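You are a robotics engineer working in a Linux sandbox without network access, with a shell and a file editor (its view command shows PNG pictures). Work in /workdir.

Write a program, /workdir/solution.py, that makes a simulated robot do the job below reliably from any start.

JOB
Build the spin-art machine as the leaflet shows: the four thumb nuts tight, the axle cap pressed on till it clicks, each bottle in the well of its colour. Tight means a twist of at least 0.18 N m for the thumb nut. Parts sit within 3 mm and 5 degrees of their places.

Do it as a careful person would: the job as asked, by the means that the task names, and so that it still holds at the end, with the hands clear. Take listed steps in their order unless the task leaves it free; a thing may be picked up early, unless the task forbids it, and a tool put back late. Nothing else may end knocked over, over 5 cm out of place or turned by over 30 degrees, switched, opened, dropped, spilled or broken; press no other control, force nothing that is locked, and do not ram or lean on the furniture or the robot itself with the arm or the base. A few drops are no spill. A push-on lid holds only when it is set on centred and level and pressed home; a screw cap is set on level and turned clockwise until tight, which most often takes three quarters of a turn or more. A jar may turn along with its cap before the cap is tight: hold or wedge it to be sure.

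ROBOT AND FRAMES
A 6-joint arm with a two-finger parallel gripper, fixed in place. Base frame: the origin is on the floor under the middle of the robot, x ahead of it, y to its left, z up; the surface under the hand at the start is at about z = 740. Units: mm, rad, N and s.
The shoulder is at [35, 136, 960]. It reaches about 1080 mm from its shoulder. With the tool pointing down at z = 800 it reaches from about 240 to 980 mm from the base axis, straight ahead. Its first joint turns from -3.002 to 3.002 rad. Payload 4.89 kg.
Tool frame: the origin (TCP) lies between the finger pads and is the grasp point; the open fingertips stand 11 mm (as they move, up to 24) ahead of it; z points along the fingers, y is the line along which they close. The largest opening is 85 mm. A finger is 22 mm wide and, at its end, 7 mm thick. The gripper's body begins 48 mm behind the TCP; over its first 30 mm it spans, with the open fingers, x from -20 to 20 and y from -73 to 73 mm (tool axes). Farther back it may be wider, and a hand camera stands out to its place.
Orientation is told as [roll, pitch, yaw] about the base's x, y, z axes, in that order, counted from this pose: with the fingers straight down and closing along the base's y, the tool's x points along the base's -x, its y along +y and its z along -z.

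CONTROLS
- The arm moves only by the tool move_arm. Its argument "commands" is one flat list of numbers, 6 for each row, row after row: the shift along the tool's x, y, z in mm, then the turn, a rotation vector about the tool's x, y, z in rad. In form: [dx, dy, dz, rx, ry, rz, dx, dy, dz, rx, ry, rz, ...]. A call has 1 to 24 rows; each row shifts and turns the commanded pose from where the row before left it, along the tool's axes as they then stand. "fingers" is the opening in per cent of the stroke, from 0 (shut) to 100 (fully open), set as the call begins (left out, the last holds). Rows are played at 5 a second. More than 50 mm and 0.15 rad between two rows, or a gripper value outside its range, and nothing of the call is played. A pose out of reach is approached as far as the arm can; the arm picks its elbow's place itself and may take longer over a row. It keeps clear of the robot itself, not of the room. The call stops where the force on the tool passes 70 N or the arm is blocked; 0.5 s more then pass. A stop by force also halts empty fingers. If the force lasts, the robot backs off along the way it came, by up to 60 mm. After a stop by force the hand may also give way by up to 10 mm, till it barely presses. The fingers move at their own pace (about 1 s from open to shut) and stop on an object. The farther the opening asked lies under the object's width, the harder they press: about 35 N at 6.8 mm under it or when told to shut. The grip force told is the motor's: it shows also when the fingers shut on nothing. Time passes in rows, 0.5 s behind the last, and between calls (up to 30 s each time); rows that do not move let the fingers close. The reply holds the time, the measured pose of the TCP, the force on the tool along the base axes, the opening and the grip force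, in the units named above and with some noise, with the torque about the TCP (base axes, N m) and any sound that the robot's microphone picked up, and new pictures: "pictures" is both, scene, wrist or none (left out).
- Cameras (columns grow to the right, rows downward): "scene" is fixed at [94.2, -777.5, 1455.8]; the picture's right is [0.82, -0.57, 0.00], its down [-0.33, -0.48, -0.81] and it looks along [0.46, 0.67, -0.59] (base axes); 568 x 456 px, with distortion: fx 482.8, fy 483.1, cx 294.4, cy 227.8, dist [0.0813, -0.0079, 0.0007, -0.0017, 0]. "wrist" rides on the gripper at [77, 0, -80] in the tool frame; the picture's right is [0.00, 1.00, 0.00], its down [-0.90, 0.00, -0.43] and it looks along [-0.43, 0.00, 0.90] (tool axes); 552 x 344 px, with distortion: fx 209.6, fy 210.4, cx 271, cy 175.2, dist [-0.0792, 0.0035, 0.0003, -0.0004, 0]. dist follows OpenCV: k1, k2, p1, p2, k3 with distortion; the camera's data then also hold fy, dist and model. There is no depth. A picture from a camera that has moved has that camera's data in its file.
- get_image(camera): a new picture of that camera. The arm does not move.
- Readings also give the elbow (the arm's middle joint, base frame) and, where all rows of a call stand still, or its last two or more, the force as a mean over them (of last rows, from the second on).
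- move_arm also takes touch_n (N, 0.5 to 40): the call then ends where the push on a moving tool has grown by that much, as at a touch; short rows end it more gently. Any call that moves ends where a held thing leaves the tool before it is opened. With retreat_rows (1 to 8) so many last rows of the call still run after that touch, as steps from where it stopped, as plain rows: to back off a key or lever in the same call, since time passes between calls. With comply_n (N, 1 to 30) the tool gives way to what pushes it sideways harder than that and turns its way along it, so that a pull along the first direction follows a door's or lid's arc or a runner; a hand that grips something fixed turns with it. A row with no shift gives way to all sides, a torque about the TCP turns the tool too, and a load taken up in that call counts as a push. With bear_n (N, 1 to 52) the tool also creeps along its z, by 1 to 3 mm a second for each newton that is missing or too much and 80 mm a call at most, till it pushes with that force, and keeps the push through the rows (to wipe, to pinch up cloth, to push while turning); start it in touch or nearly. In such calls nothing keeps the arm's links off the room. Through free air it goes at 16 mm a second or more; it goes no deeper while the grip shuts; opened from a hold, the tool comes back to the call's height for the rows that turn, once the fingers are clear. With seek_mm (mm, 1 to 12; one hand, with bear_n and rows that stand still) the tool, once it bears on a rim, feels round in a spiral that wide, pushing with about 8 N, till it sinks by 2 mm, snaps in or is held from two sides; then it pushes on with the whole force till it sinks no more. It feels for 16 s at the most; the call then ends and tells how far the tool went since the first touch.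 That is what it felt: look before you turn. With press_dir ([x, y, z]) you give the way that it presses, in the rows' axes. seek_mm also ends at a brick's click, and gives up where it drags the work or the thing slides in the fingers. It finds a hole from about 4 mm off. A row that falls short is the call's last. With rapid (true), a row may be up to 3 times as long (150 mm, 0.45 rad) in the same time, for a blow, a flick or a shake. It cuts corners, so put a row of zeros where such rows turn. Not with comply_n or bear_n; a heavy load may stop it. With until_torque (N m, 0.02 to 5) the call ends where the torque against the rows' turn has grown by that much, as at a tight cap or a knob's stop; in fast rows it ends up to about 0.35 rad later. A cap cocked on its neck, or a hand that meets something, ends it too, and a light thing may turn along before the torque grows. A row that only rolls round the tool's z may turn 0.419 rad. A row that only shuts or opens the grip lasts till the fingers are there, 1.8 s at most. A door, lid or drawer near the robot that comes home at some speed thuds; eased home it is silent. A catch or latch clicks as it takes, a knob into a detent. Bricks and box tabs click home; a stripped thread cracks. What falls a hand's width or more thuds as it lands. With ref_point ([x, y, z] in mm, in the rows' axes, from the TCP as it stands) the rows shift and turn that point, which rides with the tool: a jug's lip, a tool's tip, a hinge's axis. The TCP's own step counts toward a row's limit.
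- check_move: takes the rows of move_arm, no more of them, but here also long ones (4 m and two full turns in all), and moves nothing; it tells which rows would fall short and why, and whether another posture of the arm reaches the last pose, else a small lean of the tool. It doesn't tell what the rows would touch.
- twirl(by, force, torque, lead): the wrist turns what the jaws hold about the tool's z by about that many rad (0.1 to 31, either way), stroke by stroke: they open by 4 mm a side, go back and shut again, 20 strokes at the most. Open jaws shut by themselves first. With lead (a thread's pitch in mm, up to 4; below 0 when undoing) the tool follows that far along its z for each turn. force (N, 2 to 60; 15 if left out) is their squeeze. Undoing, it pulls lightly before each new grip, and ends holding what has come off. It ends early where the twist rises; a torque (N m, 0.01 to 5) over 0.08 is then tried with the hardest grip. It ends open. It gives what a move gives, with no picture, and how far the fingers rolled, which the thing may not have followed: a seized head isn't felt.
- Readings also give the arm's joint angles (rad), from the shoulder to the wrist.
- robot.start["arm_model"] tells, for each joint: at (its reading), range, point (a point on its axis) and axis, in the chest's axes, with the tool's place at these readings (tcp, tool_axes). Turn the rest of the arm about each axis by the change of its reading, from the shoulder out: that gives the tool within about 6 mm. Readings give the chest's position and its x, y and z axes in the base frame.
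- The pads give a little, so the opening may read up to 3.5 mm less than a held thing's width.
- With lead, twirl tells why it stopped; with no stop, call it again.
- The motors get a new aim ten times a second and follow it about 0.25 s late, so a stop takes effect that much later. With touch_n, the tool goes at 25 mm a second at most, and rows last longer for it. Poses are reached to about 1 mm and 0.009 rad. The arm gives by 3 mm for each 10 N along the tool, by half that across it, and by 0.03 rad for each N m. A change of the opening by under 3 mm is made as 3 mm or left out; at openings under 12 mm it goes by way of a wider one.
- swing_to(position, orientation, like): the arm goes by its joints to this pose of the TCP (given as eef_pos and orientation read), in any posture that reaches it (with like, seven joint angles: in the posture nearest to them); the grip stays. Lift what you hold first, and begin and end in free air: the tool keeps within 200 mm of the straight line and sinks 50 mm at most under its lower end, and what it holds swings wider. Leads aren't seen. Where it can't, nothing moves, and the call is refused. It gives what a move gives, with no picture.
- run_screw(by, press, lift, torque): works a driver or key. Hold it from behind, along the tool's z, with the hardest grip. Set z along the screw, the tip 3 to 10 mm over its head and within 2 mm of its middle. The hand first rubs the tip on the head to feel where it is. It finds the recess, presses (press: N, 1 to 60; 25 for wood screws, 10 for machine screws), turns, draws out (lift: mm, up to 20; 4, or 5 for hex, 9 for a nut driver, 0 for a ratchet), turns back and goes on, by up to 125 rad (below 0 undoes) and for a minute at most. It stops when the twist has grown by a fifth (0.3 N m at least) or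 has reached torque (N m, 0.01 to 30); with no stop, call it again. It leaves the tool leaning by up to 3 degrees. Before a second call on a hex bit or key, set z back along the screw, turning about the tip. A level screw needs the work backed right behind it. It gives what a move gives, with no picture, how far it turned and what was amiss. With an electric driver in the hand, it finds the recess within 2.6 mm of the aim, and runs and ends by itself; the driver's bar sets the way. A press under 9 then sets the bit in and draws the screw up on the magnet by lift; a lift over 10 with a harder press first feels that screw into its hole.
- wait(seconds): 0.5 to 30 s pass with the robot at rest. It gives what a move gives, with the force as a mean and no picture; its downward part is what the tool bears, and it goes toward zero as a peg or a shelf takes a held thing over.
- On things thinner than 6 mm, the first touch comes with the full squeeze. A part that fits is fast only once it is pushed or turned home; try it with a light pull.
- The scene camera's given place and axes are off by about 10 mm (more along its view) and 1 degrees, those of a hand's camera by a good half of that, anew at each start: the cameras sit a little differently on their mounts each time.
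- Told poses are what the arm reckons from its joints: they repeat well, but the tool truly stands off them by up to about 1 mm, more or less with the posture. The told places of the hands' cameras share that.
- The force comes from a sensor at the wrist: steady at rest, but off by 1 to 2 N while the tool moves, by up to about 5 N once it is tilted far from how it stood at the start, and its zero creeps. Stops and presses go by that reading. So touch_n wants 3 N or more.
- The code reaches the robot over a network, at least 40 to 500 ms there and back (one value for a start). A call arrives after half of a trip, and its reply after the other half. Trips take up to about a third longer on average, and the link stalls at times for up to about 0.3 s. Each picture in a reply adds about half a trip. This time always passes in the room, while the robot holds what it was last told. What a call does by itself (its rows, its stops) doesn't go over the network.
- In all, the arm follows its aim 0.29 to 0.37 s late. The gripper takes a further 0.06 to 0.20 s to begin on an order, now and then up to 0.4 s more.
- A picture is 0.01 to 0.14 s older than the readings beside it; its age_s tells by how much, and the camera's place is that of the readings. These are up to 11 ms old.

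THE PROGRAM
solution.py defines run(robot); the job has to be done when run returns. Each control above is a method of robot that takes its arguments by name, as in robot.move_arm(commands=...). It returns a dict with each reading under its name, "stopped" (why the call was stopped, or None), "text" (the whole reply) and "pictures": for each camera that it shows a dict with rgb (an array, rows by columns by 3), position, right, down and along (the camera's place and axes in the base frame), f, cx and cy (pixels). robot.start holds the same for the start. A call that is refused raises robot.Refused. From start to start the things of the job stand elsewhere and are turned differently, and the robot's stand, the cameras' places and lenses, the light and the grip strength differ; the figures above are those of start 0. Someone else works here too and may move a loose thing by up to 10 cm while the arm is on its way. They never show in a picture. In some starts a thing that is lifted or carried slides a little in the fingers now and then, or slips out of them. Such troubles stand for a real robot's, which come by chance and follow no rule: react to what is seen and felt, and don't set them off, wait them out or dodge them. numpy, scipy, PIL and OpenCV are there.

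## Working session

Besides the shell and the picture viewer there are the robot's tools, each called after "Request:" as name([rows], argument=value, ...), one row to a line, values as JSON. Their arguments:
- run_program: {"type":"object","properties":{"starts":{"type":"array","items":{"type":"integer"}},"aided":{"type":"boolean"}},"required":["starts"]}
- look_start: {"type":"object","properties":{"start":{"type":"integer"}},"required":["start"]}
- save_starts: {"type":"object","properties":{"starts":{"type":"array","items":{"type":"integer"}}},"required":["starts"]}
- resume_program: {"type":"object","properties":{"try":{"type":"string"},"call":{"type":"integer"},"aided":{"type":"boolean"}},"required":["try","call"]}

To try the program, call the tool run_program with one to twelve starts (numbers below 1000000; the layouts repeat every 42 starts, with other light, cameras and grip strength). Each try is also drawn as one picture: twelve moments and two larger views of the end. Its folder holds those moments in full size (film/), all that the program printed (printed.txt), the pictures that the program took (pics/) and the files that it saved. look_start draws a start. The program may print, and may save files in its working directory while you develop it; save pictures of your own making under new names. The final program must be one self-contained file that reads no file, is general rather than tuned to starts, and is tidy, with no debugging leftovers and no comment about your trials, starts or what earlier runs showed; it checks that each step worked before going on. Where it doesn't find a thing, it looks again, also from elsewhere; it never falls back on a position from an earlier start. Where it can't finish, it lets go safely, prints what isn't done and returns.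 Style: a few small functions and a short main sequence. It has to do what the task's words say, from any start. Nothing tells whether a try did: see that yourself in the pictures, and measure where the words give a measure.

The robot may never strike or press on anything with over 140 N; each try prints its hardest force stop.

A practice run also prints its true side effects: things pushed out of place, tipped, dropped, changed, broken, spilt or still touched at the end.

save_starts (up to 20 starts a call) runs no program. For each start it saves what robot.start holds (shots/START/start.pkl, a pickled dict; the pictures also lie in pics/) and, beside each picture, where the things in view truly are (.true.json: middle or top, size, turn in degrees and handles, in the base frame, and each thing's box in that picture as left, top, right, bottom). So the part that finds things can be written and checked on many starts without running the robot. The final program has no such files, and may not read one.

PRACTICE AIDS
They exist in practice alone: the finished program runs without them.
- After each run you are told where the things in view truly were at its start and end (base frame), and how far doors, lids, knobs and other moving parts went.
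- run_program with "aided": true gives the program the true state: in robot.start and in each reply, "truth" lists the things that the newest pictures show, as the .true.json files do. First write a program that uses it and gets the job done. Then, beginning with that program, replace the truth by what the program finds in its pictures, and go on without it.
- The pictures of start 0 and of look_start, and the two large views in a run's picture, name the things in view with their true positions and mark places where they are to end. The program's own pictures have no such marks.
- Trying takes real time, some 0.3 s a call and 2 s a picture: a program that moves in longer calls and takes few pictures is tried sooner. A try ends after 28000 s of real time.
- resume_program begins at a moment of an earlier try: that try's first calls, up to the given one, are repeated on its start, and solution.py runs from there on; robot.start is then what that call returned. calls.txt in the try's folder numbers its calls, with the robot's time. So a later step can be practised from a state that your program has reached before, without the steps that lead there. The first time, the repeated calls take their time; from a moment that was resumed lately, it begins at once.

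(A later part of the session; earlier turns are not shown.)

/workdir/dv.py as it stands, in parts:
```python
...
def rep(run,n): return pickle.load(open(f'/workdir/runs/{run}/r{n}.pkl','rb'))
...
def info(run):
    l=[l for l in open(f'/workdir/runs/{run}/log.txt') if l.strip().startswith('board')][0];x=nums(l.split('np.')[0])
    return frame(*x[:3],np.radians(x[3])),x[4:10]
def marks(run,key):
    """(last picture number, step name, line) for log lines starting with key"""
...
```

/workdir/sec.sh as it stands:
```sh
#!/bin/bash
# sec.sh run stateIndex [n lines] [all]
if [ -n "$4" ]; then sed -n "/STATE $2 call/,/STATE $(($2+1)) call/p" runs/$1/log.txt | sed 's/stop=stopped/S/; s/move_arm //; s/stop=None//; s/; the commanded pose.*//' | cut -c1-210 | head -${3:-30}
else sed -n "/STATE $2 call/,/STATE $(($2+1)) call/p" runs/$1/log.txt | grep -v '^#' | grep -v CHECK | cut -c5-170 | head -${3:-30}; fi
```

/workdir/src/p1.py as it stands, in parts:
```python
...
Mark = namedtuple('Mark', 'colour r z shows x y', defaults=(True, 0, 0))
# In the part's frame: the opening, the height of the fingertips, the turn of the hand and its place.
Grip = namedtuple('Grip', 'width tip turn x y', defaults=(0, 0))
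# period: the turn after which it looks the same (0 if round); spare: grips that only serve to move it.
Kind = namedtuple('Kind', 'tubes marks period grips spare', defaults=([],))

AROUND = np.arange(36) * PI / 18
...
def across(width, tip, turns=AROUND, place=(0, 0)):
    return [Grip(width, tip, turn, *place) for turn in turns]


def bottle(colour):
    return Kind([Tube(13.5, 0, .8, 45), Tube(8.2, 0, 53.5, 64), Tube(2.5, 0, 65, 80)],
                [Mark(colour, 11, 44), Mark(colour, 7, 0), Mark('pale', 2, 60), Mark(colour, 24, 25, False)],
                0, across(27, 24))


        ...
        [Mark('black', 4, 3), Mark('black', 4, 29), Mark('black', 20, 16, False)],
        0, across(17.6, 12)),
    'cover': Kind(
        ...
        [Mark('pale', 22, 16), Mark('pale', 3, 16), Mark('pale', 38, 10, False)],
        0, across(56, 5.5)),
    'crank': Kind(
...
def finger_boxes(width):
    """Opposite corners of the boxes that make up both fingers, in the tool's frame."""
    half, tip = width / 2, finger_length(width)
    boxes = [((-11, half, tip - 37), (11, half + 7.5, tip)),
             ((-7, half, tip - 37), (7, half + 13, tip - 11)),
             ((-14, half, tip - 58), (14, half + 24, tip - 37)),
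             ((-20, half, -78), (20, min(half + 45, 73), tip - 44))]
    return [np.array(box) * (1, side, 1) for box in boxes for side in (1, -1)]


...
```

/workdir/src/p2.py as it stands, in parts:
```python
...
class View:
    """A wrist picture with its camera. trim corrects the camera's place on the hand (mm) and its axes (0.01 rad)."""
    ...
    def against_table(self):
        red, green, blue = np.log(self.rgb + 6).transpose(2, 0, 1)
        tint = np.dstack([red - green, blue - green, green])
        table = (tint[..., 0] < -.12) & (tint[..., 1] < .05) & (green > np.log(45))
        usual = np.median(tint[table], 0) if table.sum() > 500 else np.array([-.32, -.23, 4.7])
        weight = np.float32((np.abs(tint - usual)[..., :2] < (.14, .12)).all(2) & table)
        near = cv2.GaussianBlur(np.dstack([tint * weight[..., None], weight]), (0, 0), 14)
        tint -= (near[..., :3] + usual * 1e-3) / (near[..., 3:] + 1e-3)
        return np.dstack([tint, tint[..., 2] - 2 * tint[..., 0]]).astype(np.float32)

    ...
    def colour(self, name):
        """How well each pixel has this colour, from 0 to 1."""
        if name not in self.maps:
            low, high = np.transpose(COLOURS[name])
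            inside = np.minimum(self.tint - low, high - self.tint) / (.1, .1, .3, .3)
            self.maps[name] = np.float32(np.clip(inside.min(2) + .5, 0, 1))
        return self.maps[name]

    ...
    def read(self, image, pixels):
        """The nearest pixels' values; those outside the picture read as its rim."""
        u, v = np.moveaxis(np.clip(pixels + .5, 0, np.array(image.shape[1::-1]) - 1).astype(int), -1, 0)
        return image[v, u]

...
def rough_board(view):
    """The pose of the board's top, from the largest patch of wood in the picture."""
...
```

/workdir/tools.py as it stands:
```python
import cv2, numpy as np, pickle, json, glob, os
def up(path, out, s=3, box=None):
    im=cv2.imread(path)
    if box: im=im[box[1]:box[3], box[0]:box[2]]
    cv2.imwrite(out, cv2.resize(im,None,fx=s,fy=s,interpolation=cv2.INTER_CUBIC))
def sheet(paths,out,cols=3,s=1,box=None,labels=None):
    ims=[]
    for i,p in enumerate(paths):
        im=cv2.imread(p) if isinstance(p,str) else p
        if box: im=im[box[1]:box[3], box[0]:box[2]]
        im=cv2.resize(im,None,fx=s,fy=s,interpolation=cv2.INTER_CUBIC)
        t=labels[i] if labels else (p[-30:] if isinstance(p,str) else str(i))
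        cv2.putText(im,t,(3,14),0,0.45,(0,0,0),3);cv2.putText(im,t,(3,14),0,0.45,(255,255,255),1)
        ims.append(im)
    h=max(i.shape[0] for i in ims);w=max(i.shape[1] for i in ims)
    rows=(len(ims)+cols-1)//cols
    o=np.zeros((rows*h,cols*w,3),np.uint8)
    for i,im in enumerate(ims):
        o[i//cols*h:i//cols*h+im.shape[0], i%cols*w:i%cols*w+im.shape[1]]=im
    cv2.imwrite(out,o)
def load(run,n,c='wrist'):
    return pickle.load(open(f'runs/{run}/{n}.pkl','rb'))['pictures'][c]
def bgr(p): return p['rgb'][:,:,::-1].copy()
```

View /workdir/v/a.png

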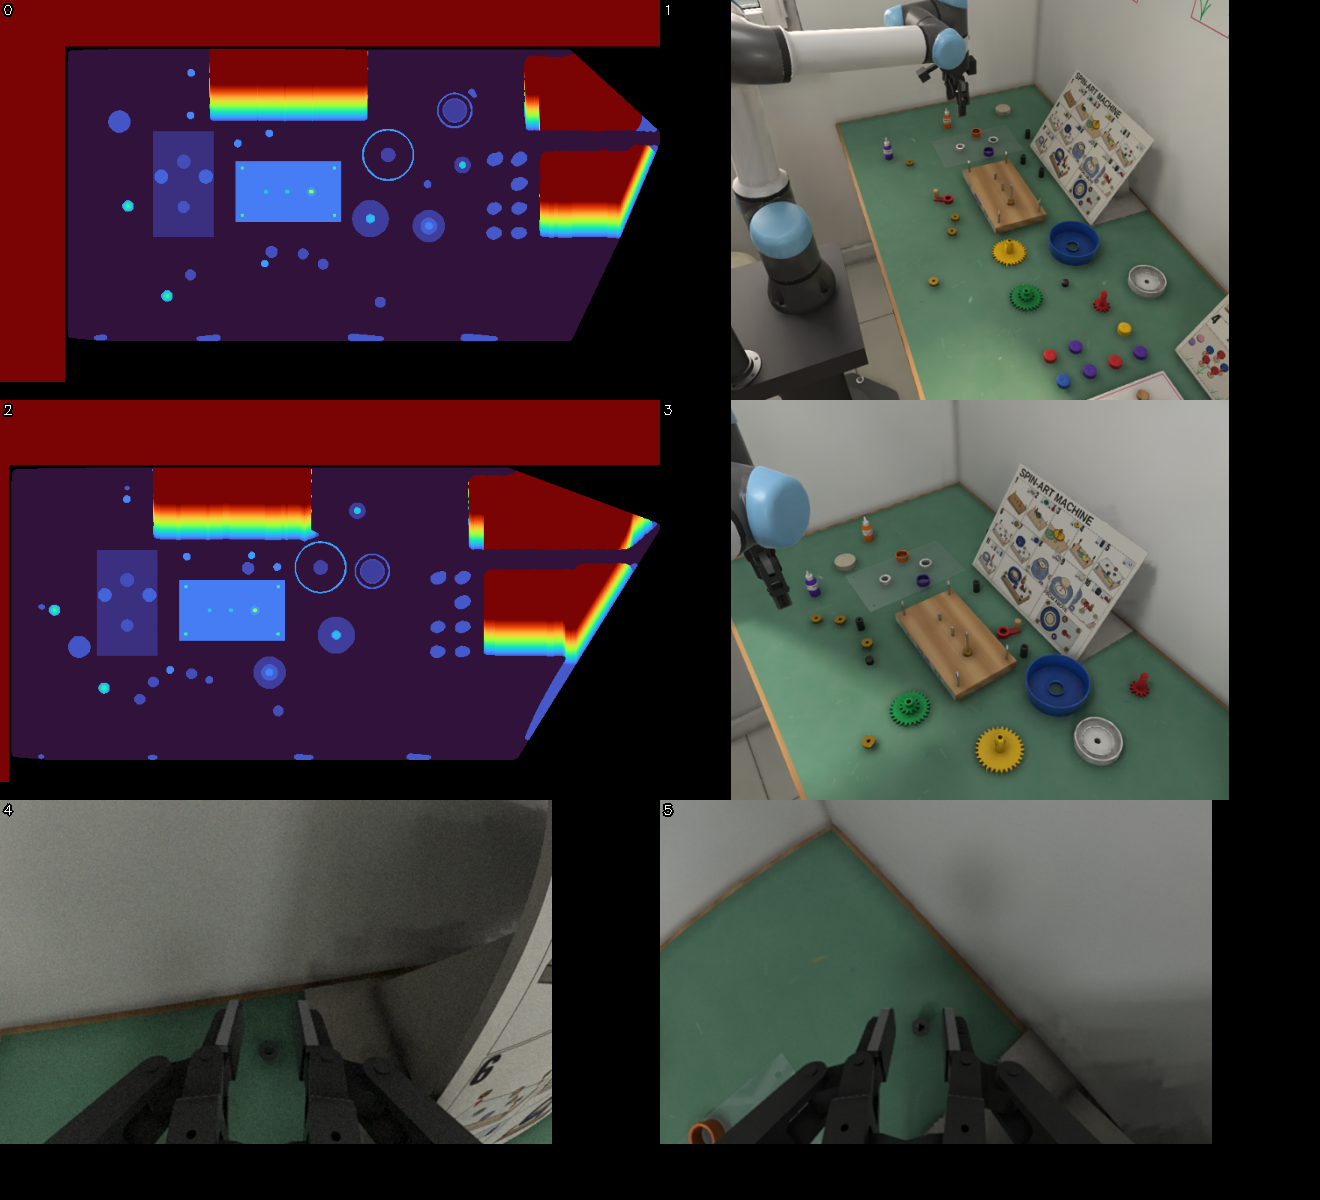

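```bash
cd /workdir; cat > o30.py <<'P'
from dv import *
def truth(s):
    T={}
    for f in glob.glob(f'/workdir/shots/{s}/pics/*.true.json'):
        for t in json.load(open(f))['things']: T[(t['name'],tuple(t['centre']))]=t
    return list(T.values())
if __name__=='__main__':
  B={}
  for s in range(42):
    st=pickle.load(open(f'shots/{s}/start.pkl','rb'))
    b=rough_board(View(st,np.zeros(6)))
    if b is None: print(s,'no board');continue
    B[s]=b
    out=[]
    for t in truth(s):
        c=np.array(t['centre'][:2]);d=c-b[:2,3];r=np.hypot(c[0]-60,c[1])
        if d[0]>150 and abs(d[1])<320: out.append(f"{t['name'][:8]} dx{d[0]:.0f} dy{d[1]:.0f} r{r:.0f}")
    print(s,b[:2,3].round(),out)
  pickle.dump(B,open('boards.pkl','wb'))
P
python o30.py; cat runs/01[3-6]*/log.txt | grep CHECK | sed 's/[0-9.]\+/N/g' | cut -c1-200 | sort | uniq -c | sort -rn | head
```

```text
0 [602.  50.] []
1 [601. 141.] ['spacer dx236 dy254 r872', 'thumb nu dx162 dy43 r727']
2 [749. 190.] ['spacer dx238 dy-277 r931']
3 [767. 206.] ['spacer dx227 dy245 r1037']
4 [708.  90.] ['spacer dx247 dy-301 r920']
5 no board
6 [658. 174.] ['spacer dx204 dy265 r914', 'spacer dx266 dy317 r994']
7 no board
8 [746.  32.] ['spacer dx184 dy261 r918', 'crank dx160 dy-86 r848']
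9 [702. 186.] ['spacer dx165 dy11 r831']
10 [612. 144.] []
11 [646. 155.] ['spacer dx159 dy-62 r751', 'spacer dx277 dy265 r960', 'crank dx157 dy-121 r744']
12 no board
13 [651. 190.] ['spacer dx322 dy261 r1018', 'spacer dx162 dy51 r791', 'spacer dx210 dy261 r919']
14 [606. 329.] []
15 [811.  72.] ['dropper  dx225 dy281 r1038']
16 no board
17 no board
18 no board
19 [699. 148.] []
20 [700. 188.] ['spacer dx291 dy262 r1034', 'crank dx214 dy-269 r858']
21 [711. 189.] ['spacer dx193 dy268 r960']
22 no board
23 [706.  44.] []
24 [760.  88.] []
25 [697. 171.] ['spacer dx243 dy320 r1008', 'turntabl dx267 dy-294 r912', 'thumb nu dx160 dy65 r831']
26 [753.  91.] []
27 [702. 136.] ['round ca dx270 dy291 r1007']
28 [696. 101.] []
29 [661.  48.] ['spacer dx241 dy240 r890']
30 [653.  95.] ['spacer dx154 dy110 r775']
31 [655. 243.] ['spacer dx317 dy283 r1053', 'spacer dx199 dy216 r917']
32 no board
33 no board
34 [762. 184.] ['spacer dx220 dy265 r1026']
35 no board
36 [708. 134.] ['spacer dx154 dy102 r836', 'splash g dx252 dy-316 r918']
37 [707. 193.] ['spacer dx154 dy-28 r818']
38 [656.  83.] []
39 [601.  50.] []
40 [752. 133.] ['spacer dx155 dy34 r863', 'spacer dx240 dy283 r1021']
41 [705.  36.] []
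     29     CHECK would fall short: row N, N, N, N, N, N, N (row N: joint N at its end (N is at the shoulder); short by N mm and N rad; another posture of the arm reaches the last pose)
     18     CHECK would fall short: row N, N, N, N, N, N (row N: joint N at its end (N is at the shoulder); short by N mm and N rad; another posture of the arm reaches the last pose)
     13     CHECK would fall short: row N, N, N, N, N, N, N, N (row N: joint N at its end (N is at the shoulder); short by N mm and N rad; another posture of the arm reaches the last pose)
     12     CHECK N N N every row is in reach
      6     CHECK N -N N would fall short: row N (row N: the arm would meet the robot's body; short by N mm and N rad; no clear posture reaches the last pose from here; it does with the tool turned by [-N, N,
      6     CHECK N -N N every row is in reach
      5     CHECK would fall short: row N, N, N (row N: joint N at its end (N is at the shoulder); short by N mm and N rad; another posture of the arm reaches the last pose)
      3     CHECK would fall short: row N, N, N, N, N (row N: joint N at its end (N is at the shoulder); short by N mm and N rad; another posture of the arm reaches the last pose)
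      3     CHECK would fall short: row N, N, N, N (row N: joint N at its end (N is at the shoulder); short by N mm and N rad; another posture of the arm reaches the last pose)
      2     CHECK would fall short: row N, N, N, N, N, N, N, N, N (row N: joint N at its end (N is at the shoulder); short by N mm and N rad; another posture of the arm reaches the last pose)
```

```bash
cd /workdir; ./sec.sh 016_start12 2 12; cat o27.py; python o27.py 2>&1 | tail -30; for r in runs/01[2-6]*; do python - $r <<'P'
import sys,pickle,glob
f=sorted(glob.glob(sys.argv[1]+'/state*.pkl'))
if f: print(sys.argv[1],len(f),'top' in pickle.load(open(f[0],'rb')),end=' | ')
P
done
```

```text
STATE 2 call 66
===== crank gear
plan crank gear [544.97 -74.39] cost 0.0
sight []
TROUBLE the crank gear is not where it was [545.2 -75.7 858.5] 
track [ 0.07 -0.26] 0.05 158 [758.02  40.17]
ranked [(0, 0.0), (0, 0.0), (0, 0.0)]
EXAMINE [544.97 -74.39 779.72] 120 nothing
ranked [(0, 0.0), (70, 0.0), (70, 0.0)]
EXAMINE [ 832.1  -499.64  790.18] 120 nothing
ranked [(0, 0.0), (0, 0.0), (0, 0.0)]
EXAMINE [516.68  -0.44 767.59] 120 nothing
from dv import *
import collections
D=collections.defaultdict(list)
for run in sorted(glob.glob('runs/016_*')):
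    run=run[5:];last=None
    for l in open(f'runs/{run}/log.txt'):
        t=l.strip()
        if t.startswith('====='): name=t[6:]
        if t.startswith('close'): last=nums(t)[-1];first=True
        if t.startswith('in hand') and first:
            x=nums(t);first=False;D[name].append(f'{last:.2f}>{x[-1]:.2f}({x[5]:.0f})')
for k,v in D.items(): print(k,' '.join(v))
D=collections.defaultdict(list)
for run in sorted(glob.glob('runs/016_*')):
    for n,name,t in marks(run[5:],'after'): D[name].append(f'{nums(t)[-1]:.2f}')
print()
for k,v in D.items(): print(k,' '.join(v))
double gear 0.45>0.46(-1) 0.47>0.52(0) 0.47>0.44(0) 0.42>0.49(1) 0.52>0.57(-0) 0.48>0.47(-0) 0.41>0.40(1) 0.51>0.47(-0)
spindle gear 0.47>0.40(-0) 0.48>0.39(-0) 0.42>0.36(0) 0.44>0.38(-2) 0.44>0.47(-0) 0.41>0.34(0) 0.38>0.35(0) 0.46>0.44(-0)
crank gear 0.59>0.57(-0) 0.63>0.54(-0) 0.60>0.57(6) 0.64>-0.07(1) 0.57>0.58(0) 0.56>0.49(-0) 0.63>0.60(0)
spacer 0.59>0.80(-0) 0.63>0.85(-1) 0.71>0.82(-0) 0.69>0.69(-0) 0.68>0.84(-0) 0.65>0.86(-0) 0.66>0.86(-1) 0.66>0.87(0) 0.60>0.77(-1) 0.69>0.74(0) 0.67>0.87(-0) 0.73>0.84(-0) 0.69>0.80(-0) 0.69>0.81(-0) 0.63>0.79(-0) 0.68>0.75(-0) 0.72>0.75(-1) 0.70>0.82(1) 0.71>0.92(-0) 0.66>0.91(0) 0.78>0.75(-0) 0.78>0.94(-1) 0.52>0.83(-0) 0.72>0.91(-0)
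cover 0.79>0.75(-0) 0.77>0.72(1) 0.74>0.72(-1) 0.78>0.80(-1) 0.68>0.72(-0) 0.80>0.76(-0)
thumb nut 0.82>0.76(0) 0.87>0.80(-1) 0.81>0.81(1) 0.78>0.77(0) 0.84>0.81(-0) 0.89>0.79(0) 0.90>0.87(0) 0.85>0.75(0) 0.83>0.71(-0) 0.90>0.77(0) 0.83>0.77(0) 0.87>0.84(-0) 0.70>0.86(-0) 0.81>0.76(-0) 0.80>0.78(0) 0.85>0.80(-0) 0.82>0.76(0) 0.84>0.76(0) 0.83>0.78(0) 0.86>0.79(0)
splash guard 0.85>0.84(-0) 0.77>0.89(-0) 0.70>0.72(-0) 0.85>0.89(0) 0.87>0.88(-0)
turntable 0.85>0.78(-0) 0.80>0.80(0) 0.84>0.83(-1) 0.84>0.76(0) 0.85>0.83(-1)
canvas 0.88>0.58(0) 0.87>0.65(1) 0.90>0.54(1) 0.89>0.76(0) 0.87>0.79(-1) 0.92>0.67(0)
crank 0.79>0.71(0) 0.20>0.62(-0) 0.70>0.53(-0)
axle cap 0.66>0.57(0) 0.57>0.40(0) 0.58>0.51(1)
purple bottle 0.49>0.47(-0) 0.50>0.39(-0) 0.55>0.43(-1)
orange bottle 0.56>0.57(-2) 0.62>0.41(0) 0.64>0.49(-1)

double gear 0.41 0.49 0.46 0.50 0.44 0.49 0.45 0.46
spindle gear 0.44 0.49 0.39 0.45 0.39 0.40 0.44 0.46
crank gear 0.52 0.54 0.49 0.25 0.51 0.53 0.58
spacer 0.56 0.59 0.59 0.56 0.55 0.64 0.59 0.58 0.59 0.60 0.63 0.63 0.53 0.70 0.53 0.59 0.56 0.67 0.65 0.66 0.61 0.63 0.61 0.66
cover 0.61 0.58 0.60 0.67 0.64 0.63
thumb nut 0.74 0.72 0.60 0.69 0.75 0.76 0.77 0.76 0.70 0.70 0.72 0.73 0.73 0.70 0.71 0.75 0.71 0.65 0.65 0.67
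splash guard 0.85 0.87 0.84 0.89 0.84
turntable 0.83 0.83 0.74 0.46 0.83
canvas 0.84 0.79 0.86 0.84 0.93
crank 0.52 0.56 0.63
axle cap 0.69 0.75 0.72
purple bottle 0.55 0.48 0.58
orange bottle 0.55 0.52 0.56
runs/012_start0 16 False | runs/012_start3 18 False | runs/014_start1 19 False | runs/014_start11 19 False | runs/014_start2 19 False | runs/014_start3 16 False | runs/014_start5 19 False | runs/014_start6 19 False | runs/015_start1 1 True | runs/015_start5 1 True | runs/015_start6 1 True | runs/016_start12 3 True | runs/016_start13 19 True | runs/016_start14 19 True | runs/016_start15 19 True | runs/016_start16 3 True | runs/016_start17 9 True | runs/016_start18 16 True | runs/016_start19 16 True | 
```

```bash
cd /workdir; cat o22.py; cat > o31.py <<'P'
from dv import *
run='016_start12';b,trim=info(run)
ns=[m[0] for m in marks(run,'sight') if m[1]=='crank gear'][:1]+[m[0] for m in marks(run,'EXAMINE') if m[1]=='crank gear'][:2]
ims=[]
for n in ns:
    v=View(rep(run,n),trim);ims+= [v.picture['rgb'][:,:,::-1].copy(),cv2.cvtColor(np.uint8(v.colour('yellow')*255),8),cv2.cvtColor(np.uint8(v.colour('pale')*255),8)]
    m=(v.rgb[...,0]>245)
    if m.sum():print(n,m.sum(),np.percentile(v.rgb[m],[5,50,95],axis=0).T.round(),np.percentile(v.tint[m],[5,50,95],axis=0).T)
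sheet(ims,'v/a.png',3,s=.8)
P
python o31.py
```

```text
from dv import *
LOG.append(1)
def near(spot,r=60): return lambda P:np.hypot(*(P[:,:2,3]-spot).T)<r
ims=[]
def ex(run,ns,name,spot,r=60,floors=[0],reps=2):
    b,trim=info(run);V=[View(rep(run,n),trim) for n in ns];k=KINDS[name];a=near(np.array(spot),r)
    for _ in range(reps):
        t=time.time();p=examine(k,V,guesses(k,V,b[2,3]-28+np.array(floors),a),a)
        if p is None: print(name,'none');return
        print(name,p[:3,3],p[:3,2],'foot',carry(p,shell(k))[:,2].min().round(1),round(time.time()-t,1),'s')
    for v in V: ims.append(draw(v,k.tubes,p,220))
    return V,p
if __name__=='__main__':
  ex('015_start5',(85,87,89),'thumb nut',(420,208))
  ex('015_start5',(45,47,49),'thumb nut',(420,208))
  ex('015_start5',(85,87,89),'axle cap',(420,208))
  ex('015_start6',(43,45,47),'axle cap',(408,-317))
  ex('015_start6',(50,52,54),'axle cap',(408,-317))
  for run in ('015_start1','015_start6','015_start5'):
    for n,name,l in marks(run,'EXAMINE'):
        if '] 75 [' in l and name in('spacer','purple bottle','spindle gear'):
            ex(run,(n-4,n-2,n),name,nums(l)[4:6],95,reps=1)
  sheet(ims,'v/a.png',6)
68 14336 [[248. 254. 255.]
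 [204. 254. 255.]
 [ 70. 160. 254.]] [[ 0.27  0.31  0.51]
 [-0.91 -0.15  0.23]
 [ 0.06  0.28  0.43]
 [-0.84 -0.39 -0.22]]
78 12401 [[248. 254. 255.]
 [204. 248. 255.]
 [123. 176. 255.]] [[ 0.28  0.34  0.54]
 [-0.27 -0.1   0.23]
 [ 0.08  0.31  0.86]
 [-0.83 -0.39  0.  ]]
97 459 [[246. 254. 255.]
 [217. 249. 255.]
 [151. 186. 242.]] [[ 0.26  0.33  0.48]
 [-0.15 -0.08  0.15]
 [ 0.45  0.61  0.68]
 [-0.46 -0.07  0.05]]
```

View /workdir/v/a.png

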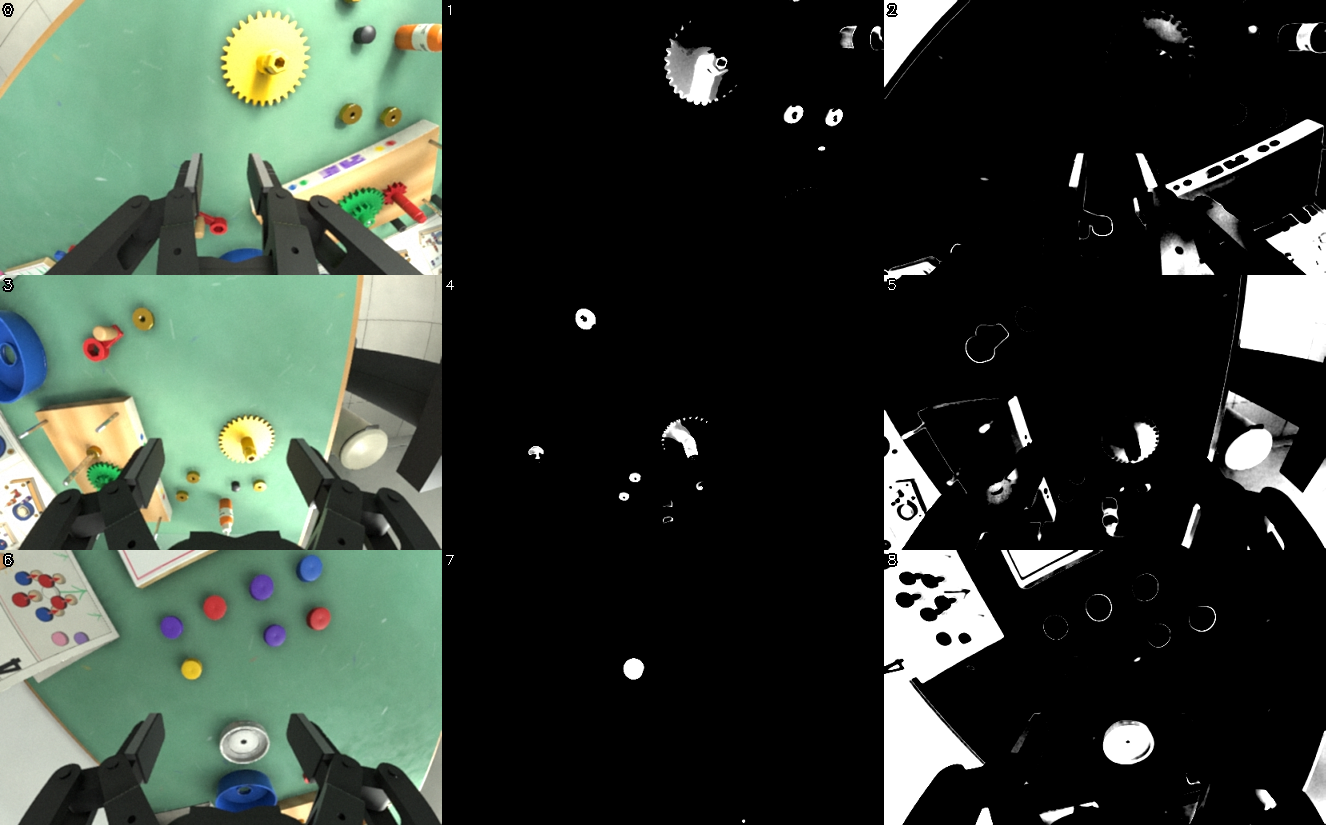

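```bash
cd /workdir; rm -rf src_old3; cp -r src src_old3; cat > ed.py <<'P'
def sub(f,a,b,n=1):
    p=f'/workdir/src/{f}.py';s=open(p).read();assert s.count(a)>=1 and (n!=1 or s.count(a)==1),(f,s.count(a),a[:60]);open(p,'w').write(s.replace(a,b))
def between(f,a,z,b):
    """replace from the start of a up to (not including) z"""
    p=f'/workdir/src/{f}.py';s=open(p).read();assert s.count(a)==1,(f,s.count(a),a);i=s.index(a);j=s.index(z,i+1) if z else len(s);open(p,'w').write(s[:i]+b+s[j:])
P
python - <<'P'
from ed import *
sub('p1','''# In the part's frame: the opening, the height of the fingertips, the turn of the hand and its place.
Grip = namedtuple('Grip', 'width tip turn x y', defaults=(0, 0))
# period: the turn after which it looks the same (0 if round); spare: grips that only serve to move it.
Kind = namedtuple('Kind', 'tubes marks period grips spare', defaults=([],))
''','''# In the part's frame: the opening, the height of the fingertips, the turn of the hand, its place, and how far
# it leans off the part's axis, along the pads (pitch) and across them (roll).
Grip = namedtuple('Grip', 'width tip turn x y pitch roll', defaults=(0, 0, 0, 0))
# period: the turn after which it looks the same (0 if round); spare: grips that only serve to move it;
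# sway: the most roll at which the pads still take it, tipping it as they shut.
Kind = namedtuple('Kind', 'tubes marks period grips spare sway', defaults=([], 0))
''')
sub('p1',"0, across(27, 24))","0, across(27, 24), sway=.25)")
sub('p1',"0, across(17.6, 12)),","0, across(17.6, 12), sway=.6),")
sub('p1',"0, across(56, 5.5)),","0, across(56, 5.5), sway=.1),")
sub('p1','''             ((-20, half, -78), (20, min(half + 45, 73), tip - 44))]''','''             ((-20, half, -78), (20, min(half + 45, 73), tip - 44)),
             ((-14, half, -78), (14, 67, -58))]''')
sub('p2','''        return np.dstack([tint, tint[..., 2] - 2''','''        glaring_yellow = (green > np.log(241)) & (red > green - .02) & (blue < green - .2)
        tint[glaring_yellow] += (.1, -.6, 0)
        return np.dstack([tint, tint[..., 2] - 2''')
P
python o31.py >/dev/null; grep -n "STATE 6 \|STATE 5 \|STATE 4 " runs/016_start1[34]/log.txt; ./sec.sh 016_start14 5 40 all | grep -v CHECK | cut -c1-190
```

```text
runs/016_start13/log.txt:175:    STATE 4 call 121
runs/016_start13/log.txt:203:    STATE 5 call 138
runs/016_start13/log.txt:246:    STATE 6 call 167
runs/016_start14/log.txt:148:    STATE 4 call 101
runs/016_start14/log.txt:178:    STATE 5 call 119
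runs/016_start14/log.txt:206:    STATE 6 call 136
    STATE 5 call 119
    ===== spacer
    plan spacer [751.38 460.65] cost 0.0
#120 n=6 {'fingers': 34.24} -> t=228.8 p=[751.1, 460.3, 856.3] o=[-0.009, 0.005, 0.344] F=[0.1, -0.2, 0.3] T=[0.05, 0.0, 0.0] w=29.1 g=0.1  
#121 n=1 {'pictures': 'wrist'} -> t=229.7 p=[751.0, 460.3, 856.5] o=[-0.007, 0.002, 0.343] F=[0.16, -0.33, -0.04] T=[0.04, 0.0, 0.01] w=29.1 g=0.1  
    sight [(array([751.33, 460.41]), 1.79), (array([852.42, 363.6 ]), 1.1), (array([854.97, 502.77]), 0.91)]
    fit [751.35 460.43 739.62] -9.2 0.89
#122 n=3 {} -> t=231.2 p=[751.5, 460.6, 803.9] o=[0.005, 0.0, 0.363] F=[0.1, -0.4, 0.2] T=[0.07, 0.01, 0.01] w=29.1 g=0.1  
#123 n=8 {'touch_n': 5} -> t=233.5 p=[751.7, 460.6, 776.5] o=[0.005, 0.0, 0.363] F=[0.8, -0.6, 0.4] T=[0.1, 0.11, -0.01] w=29.1 g=0.0  
#124 n=1 {'pictures': 'wrist'} -> t=234.4 p=[751.6, 460.6, 776.6] o=[0.005, 0.0, 0.363] F=[0.66, -0.24, 0.4] T=[0.09, 0.09, 0.0] w=29.1 g=0.0  
    close [ 0.26  0.15 -0.15] tool [-0.01 -0.22 37.14] turn 0.0 0.66
#125 n=2 {'fingers': 8.94} -> t=236.2 p=[751.6, 460.7, 776.6] o=[0.001, 0.0, 0.367] F=[0.77, 0.09, 0.31] T=[-0.01, 0.09, 0.02] w=17.7 g=39.7  
#126 n=16 {} -> t=240.3 p=[544.9, 217.1, 870.9] o=[0.007, 0.0, 1.573] F=[1.2, 0.2, -0.1] T=[-0.01, 0.19, 0.03] w=17.7 g=39.6  
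#127 n=1 {'pictures': 'wrist'} -> t=241.2 p=[545.1, 217.4, 871.4] o=[0.007, 0.0, 1.573] F=[1.34, 0.26, -0.1] T=[-0.08, 0.22, 0.02] w=17.7 g=40.4  
    in hand [-0.29  0.34 36.31] change [-0.28  0.56 -0.82] [-0.02 -0.47 -0.  ] 0.86
#128 n=1 {} -> t=242.3 p=[545.6, 216.7, 864.0] o=[0.0, 0.005, 1.573] F=[1.0, 0.0, 0.6] T=[0.0, 0.15, 0.0] w=17.7 g=40.5  
#129 n=1 {} -> t=243.2 p=[544.9, 217.3, 858.6] o=[-0.005, -0.002, 1.573] F=[0.4, -0.4, 0.4] T=[0.06, 0.06, 0.01] w=17.7 g=40.5  
#130 n=1 {} -> t=244.1 p=[545.9, 216.6, 855.4] o=[0.007, 0.0, 1.564] F=[0.8, -0.3, 0.8] T=[0.06, 0.08, 0.03] w=17.7 g=40.4  
    seat cost 3.0 err [ 0.63 -0.53  0.47 -0.01  0.    0.01]
#131 n=22 {'touch_n': 8} -> t=249.3 p=[545.1, 217.6, 804.4] o=[0.007, 0.0, 1.564] F=[0.9, 0.2, 0.9] T=[-0.03, 0.13, 0.03] w=17.7 g=39.5 S in row 22: the force on the tool changed by as much 
    RESULT spacer gap 0.5 [-0.42  0.47]
#132 n=2 {'fingers': 30.82} -> t=250.8 p=[545.1, 217.6, 804.4] o=[0.007, 0.0, 1.564] F=[0.91, 0.04, 0.66] T=[0.02, 0.17, 0.02] w=26.5 g=0.2  
#133 n=4 {} -> t=252.3 p=[545.4, 217.3, 833.9] o=[0.007, 0.0, 1.564] F=[0.9, 0.1, -0.3] T=[-0.01, 0.12, -0.01] w=26.5 g=0.1  
#134 n=1 {'pictures': 'wrist'} -> t=253.2 p=[545.4, 217.3, 833.8] o=[0.007, 0.0, 1.564] F=[0.98, 0.06, -0.26] T=[0.02, 0.12, 0.0] w=26.5 g=0.0  
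#135 n=13 {'fingers': 100.0} -> t=256.8 p=[637.1, 340.7, 935.5] o=[0.0, -0.004, 0.001] F=[0.9, -0.6, -0.1] T=[0.08, 0.11, 0.02] w=85.3 g=0.1  
#136 n=1 {'pictures': 'wrist'} -> t=257.8 p=[637.0, 340.6, 935.5] o=[0.0, -0.005, 0.003] F=[0.75, -0.77, -0.01] T=[0.14, 0.1, 0.02] w=85.3 g=0.0  
    track [-0.18 -0.05] 0.02 168 [607.82 340.33]
    after [0. 0.] 0.59
    STATE 6 call 136
```

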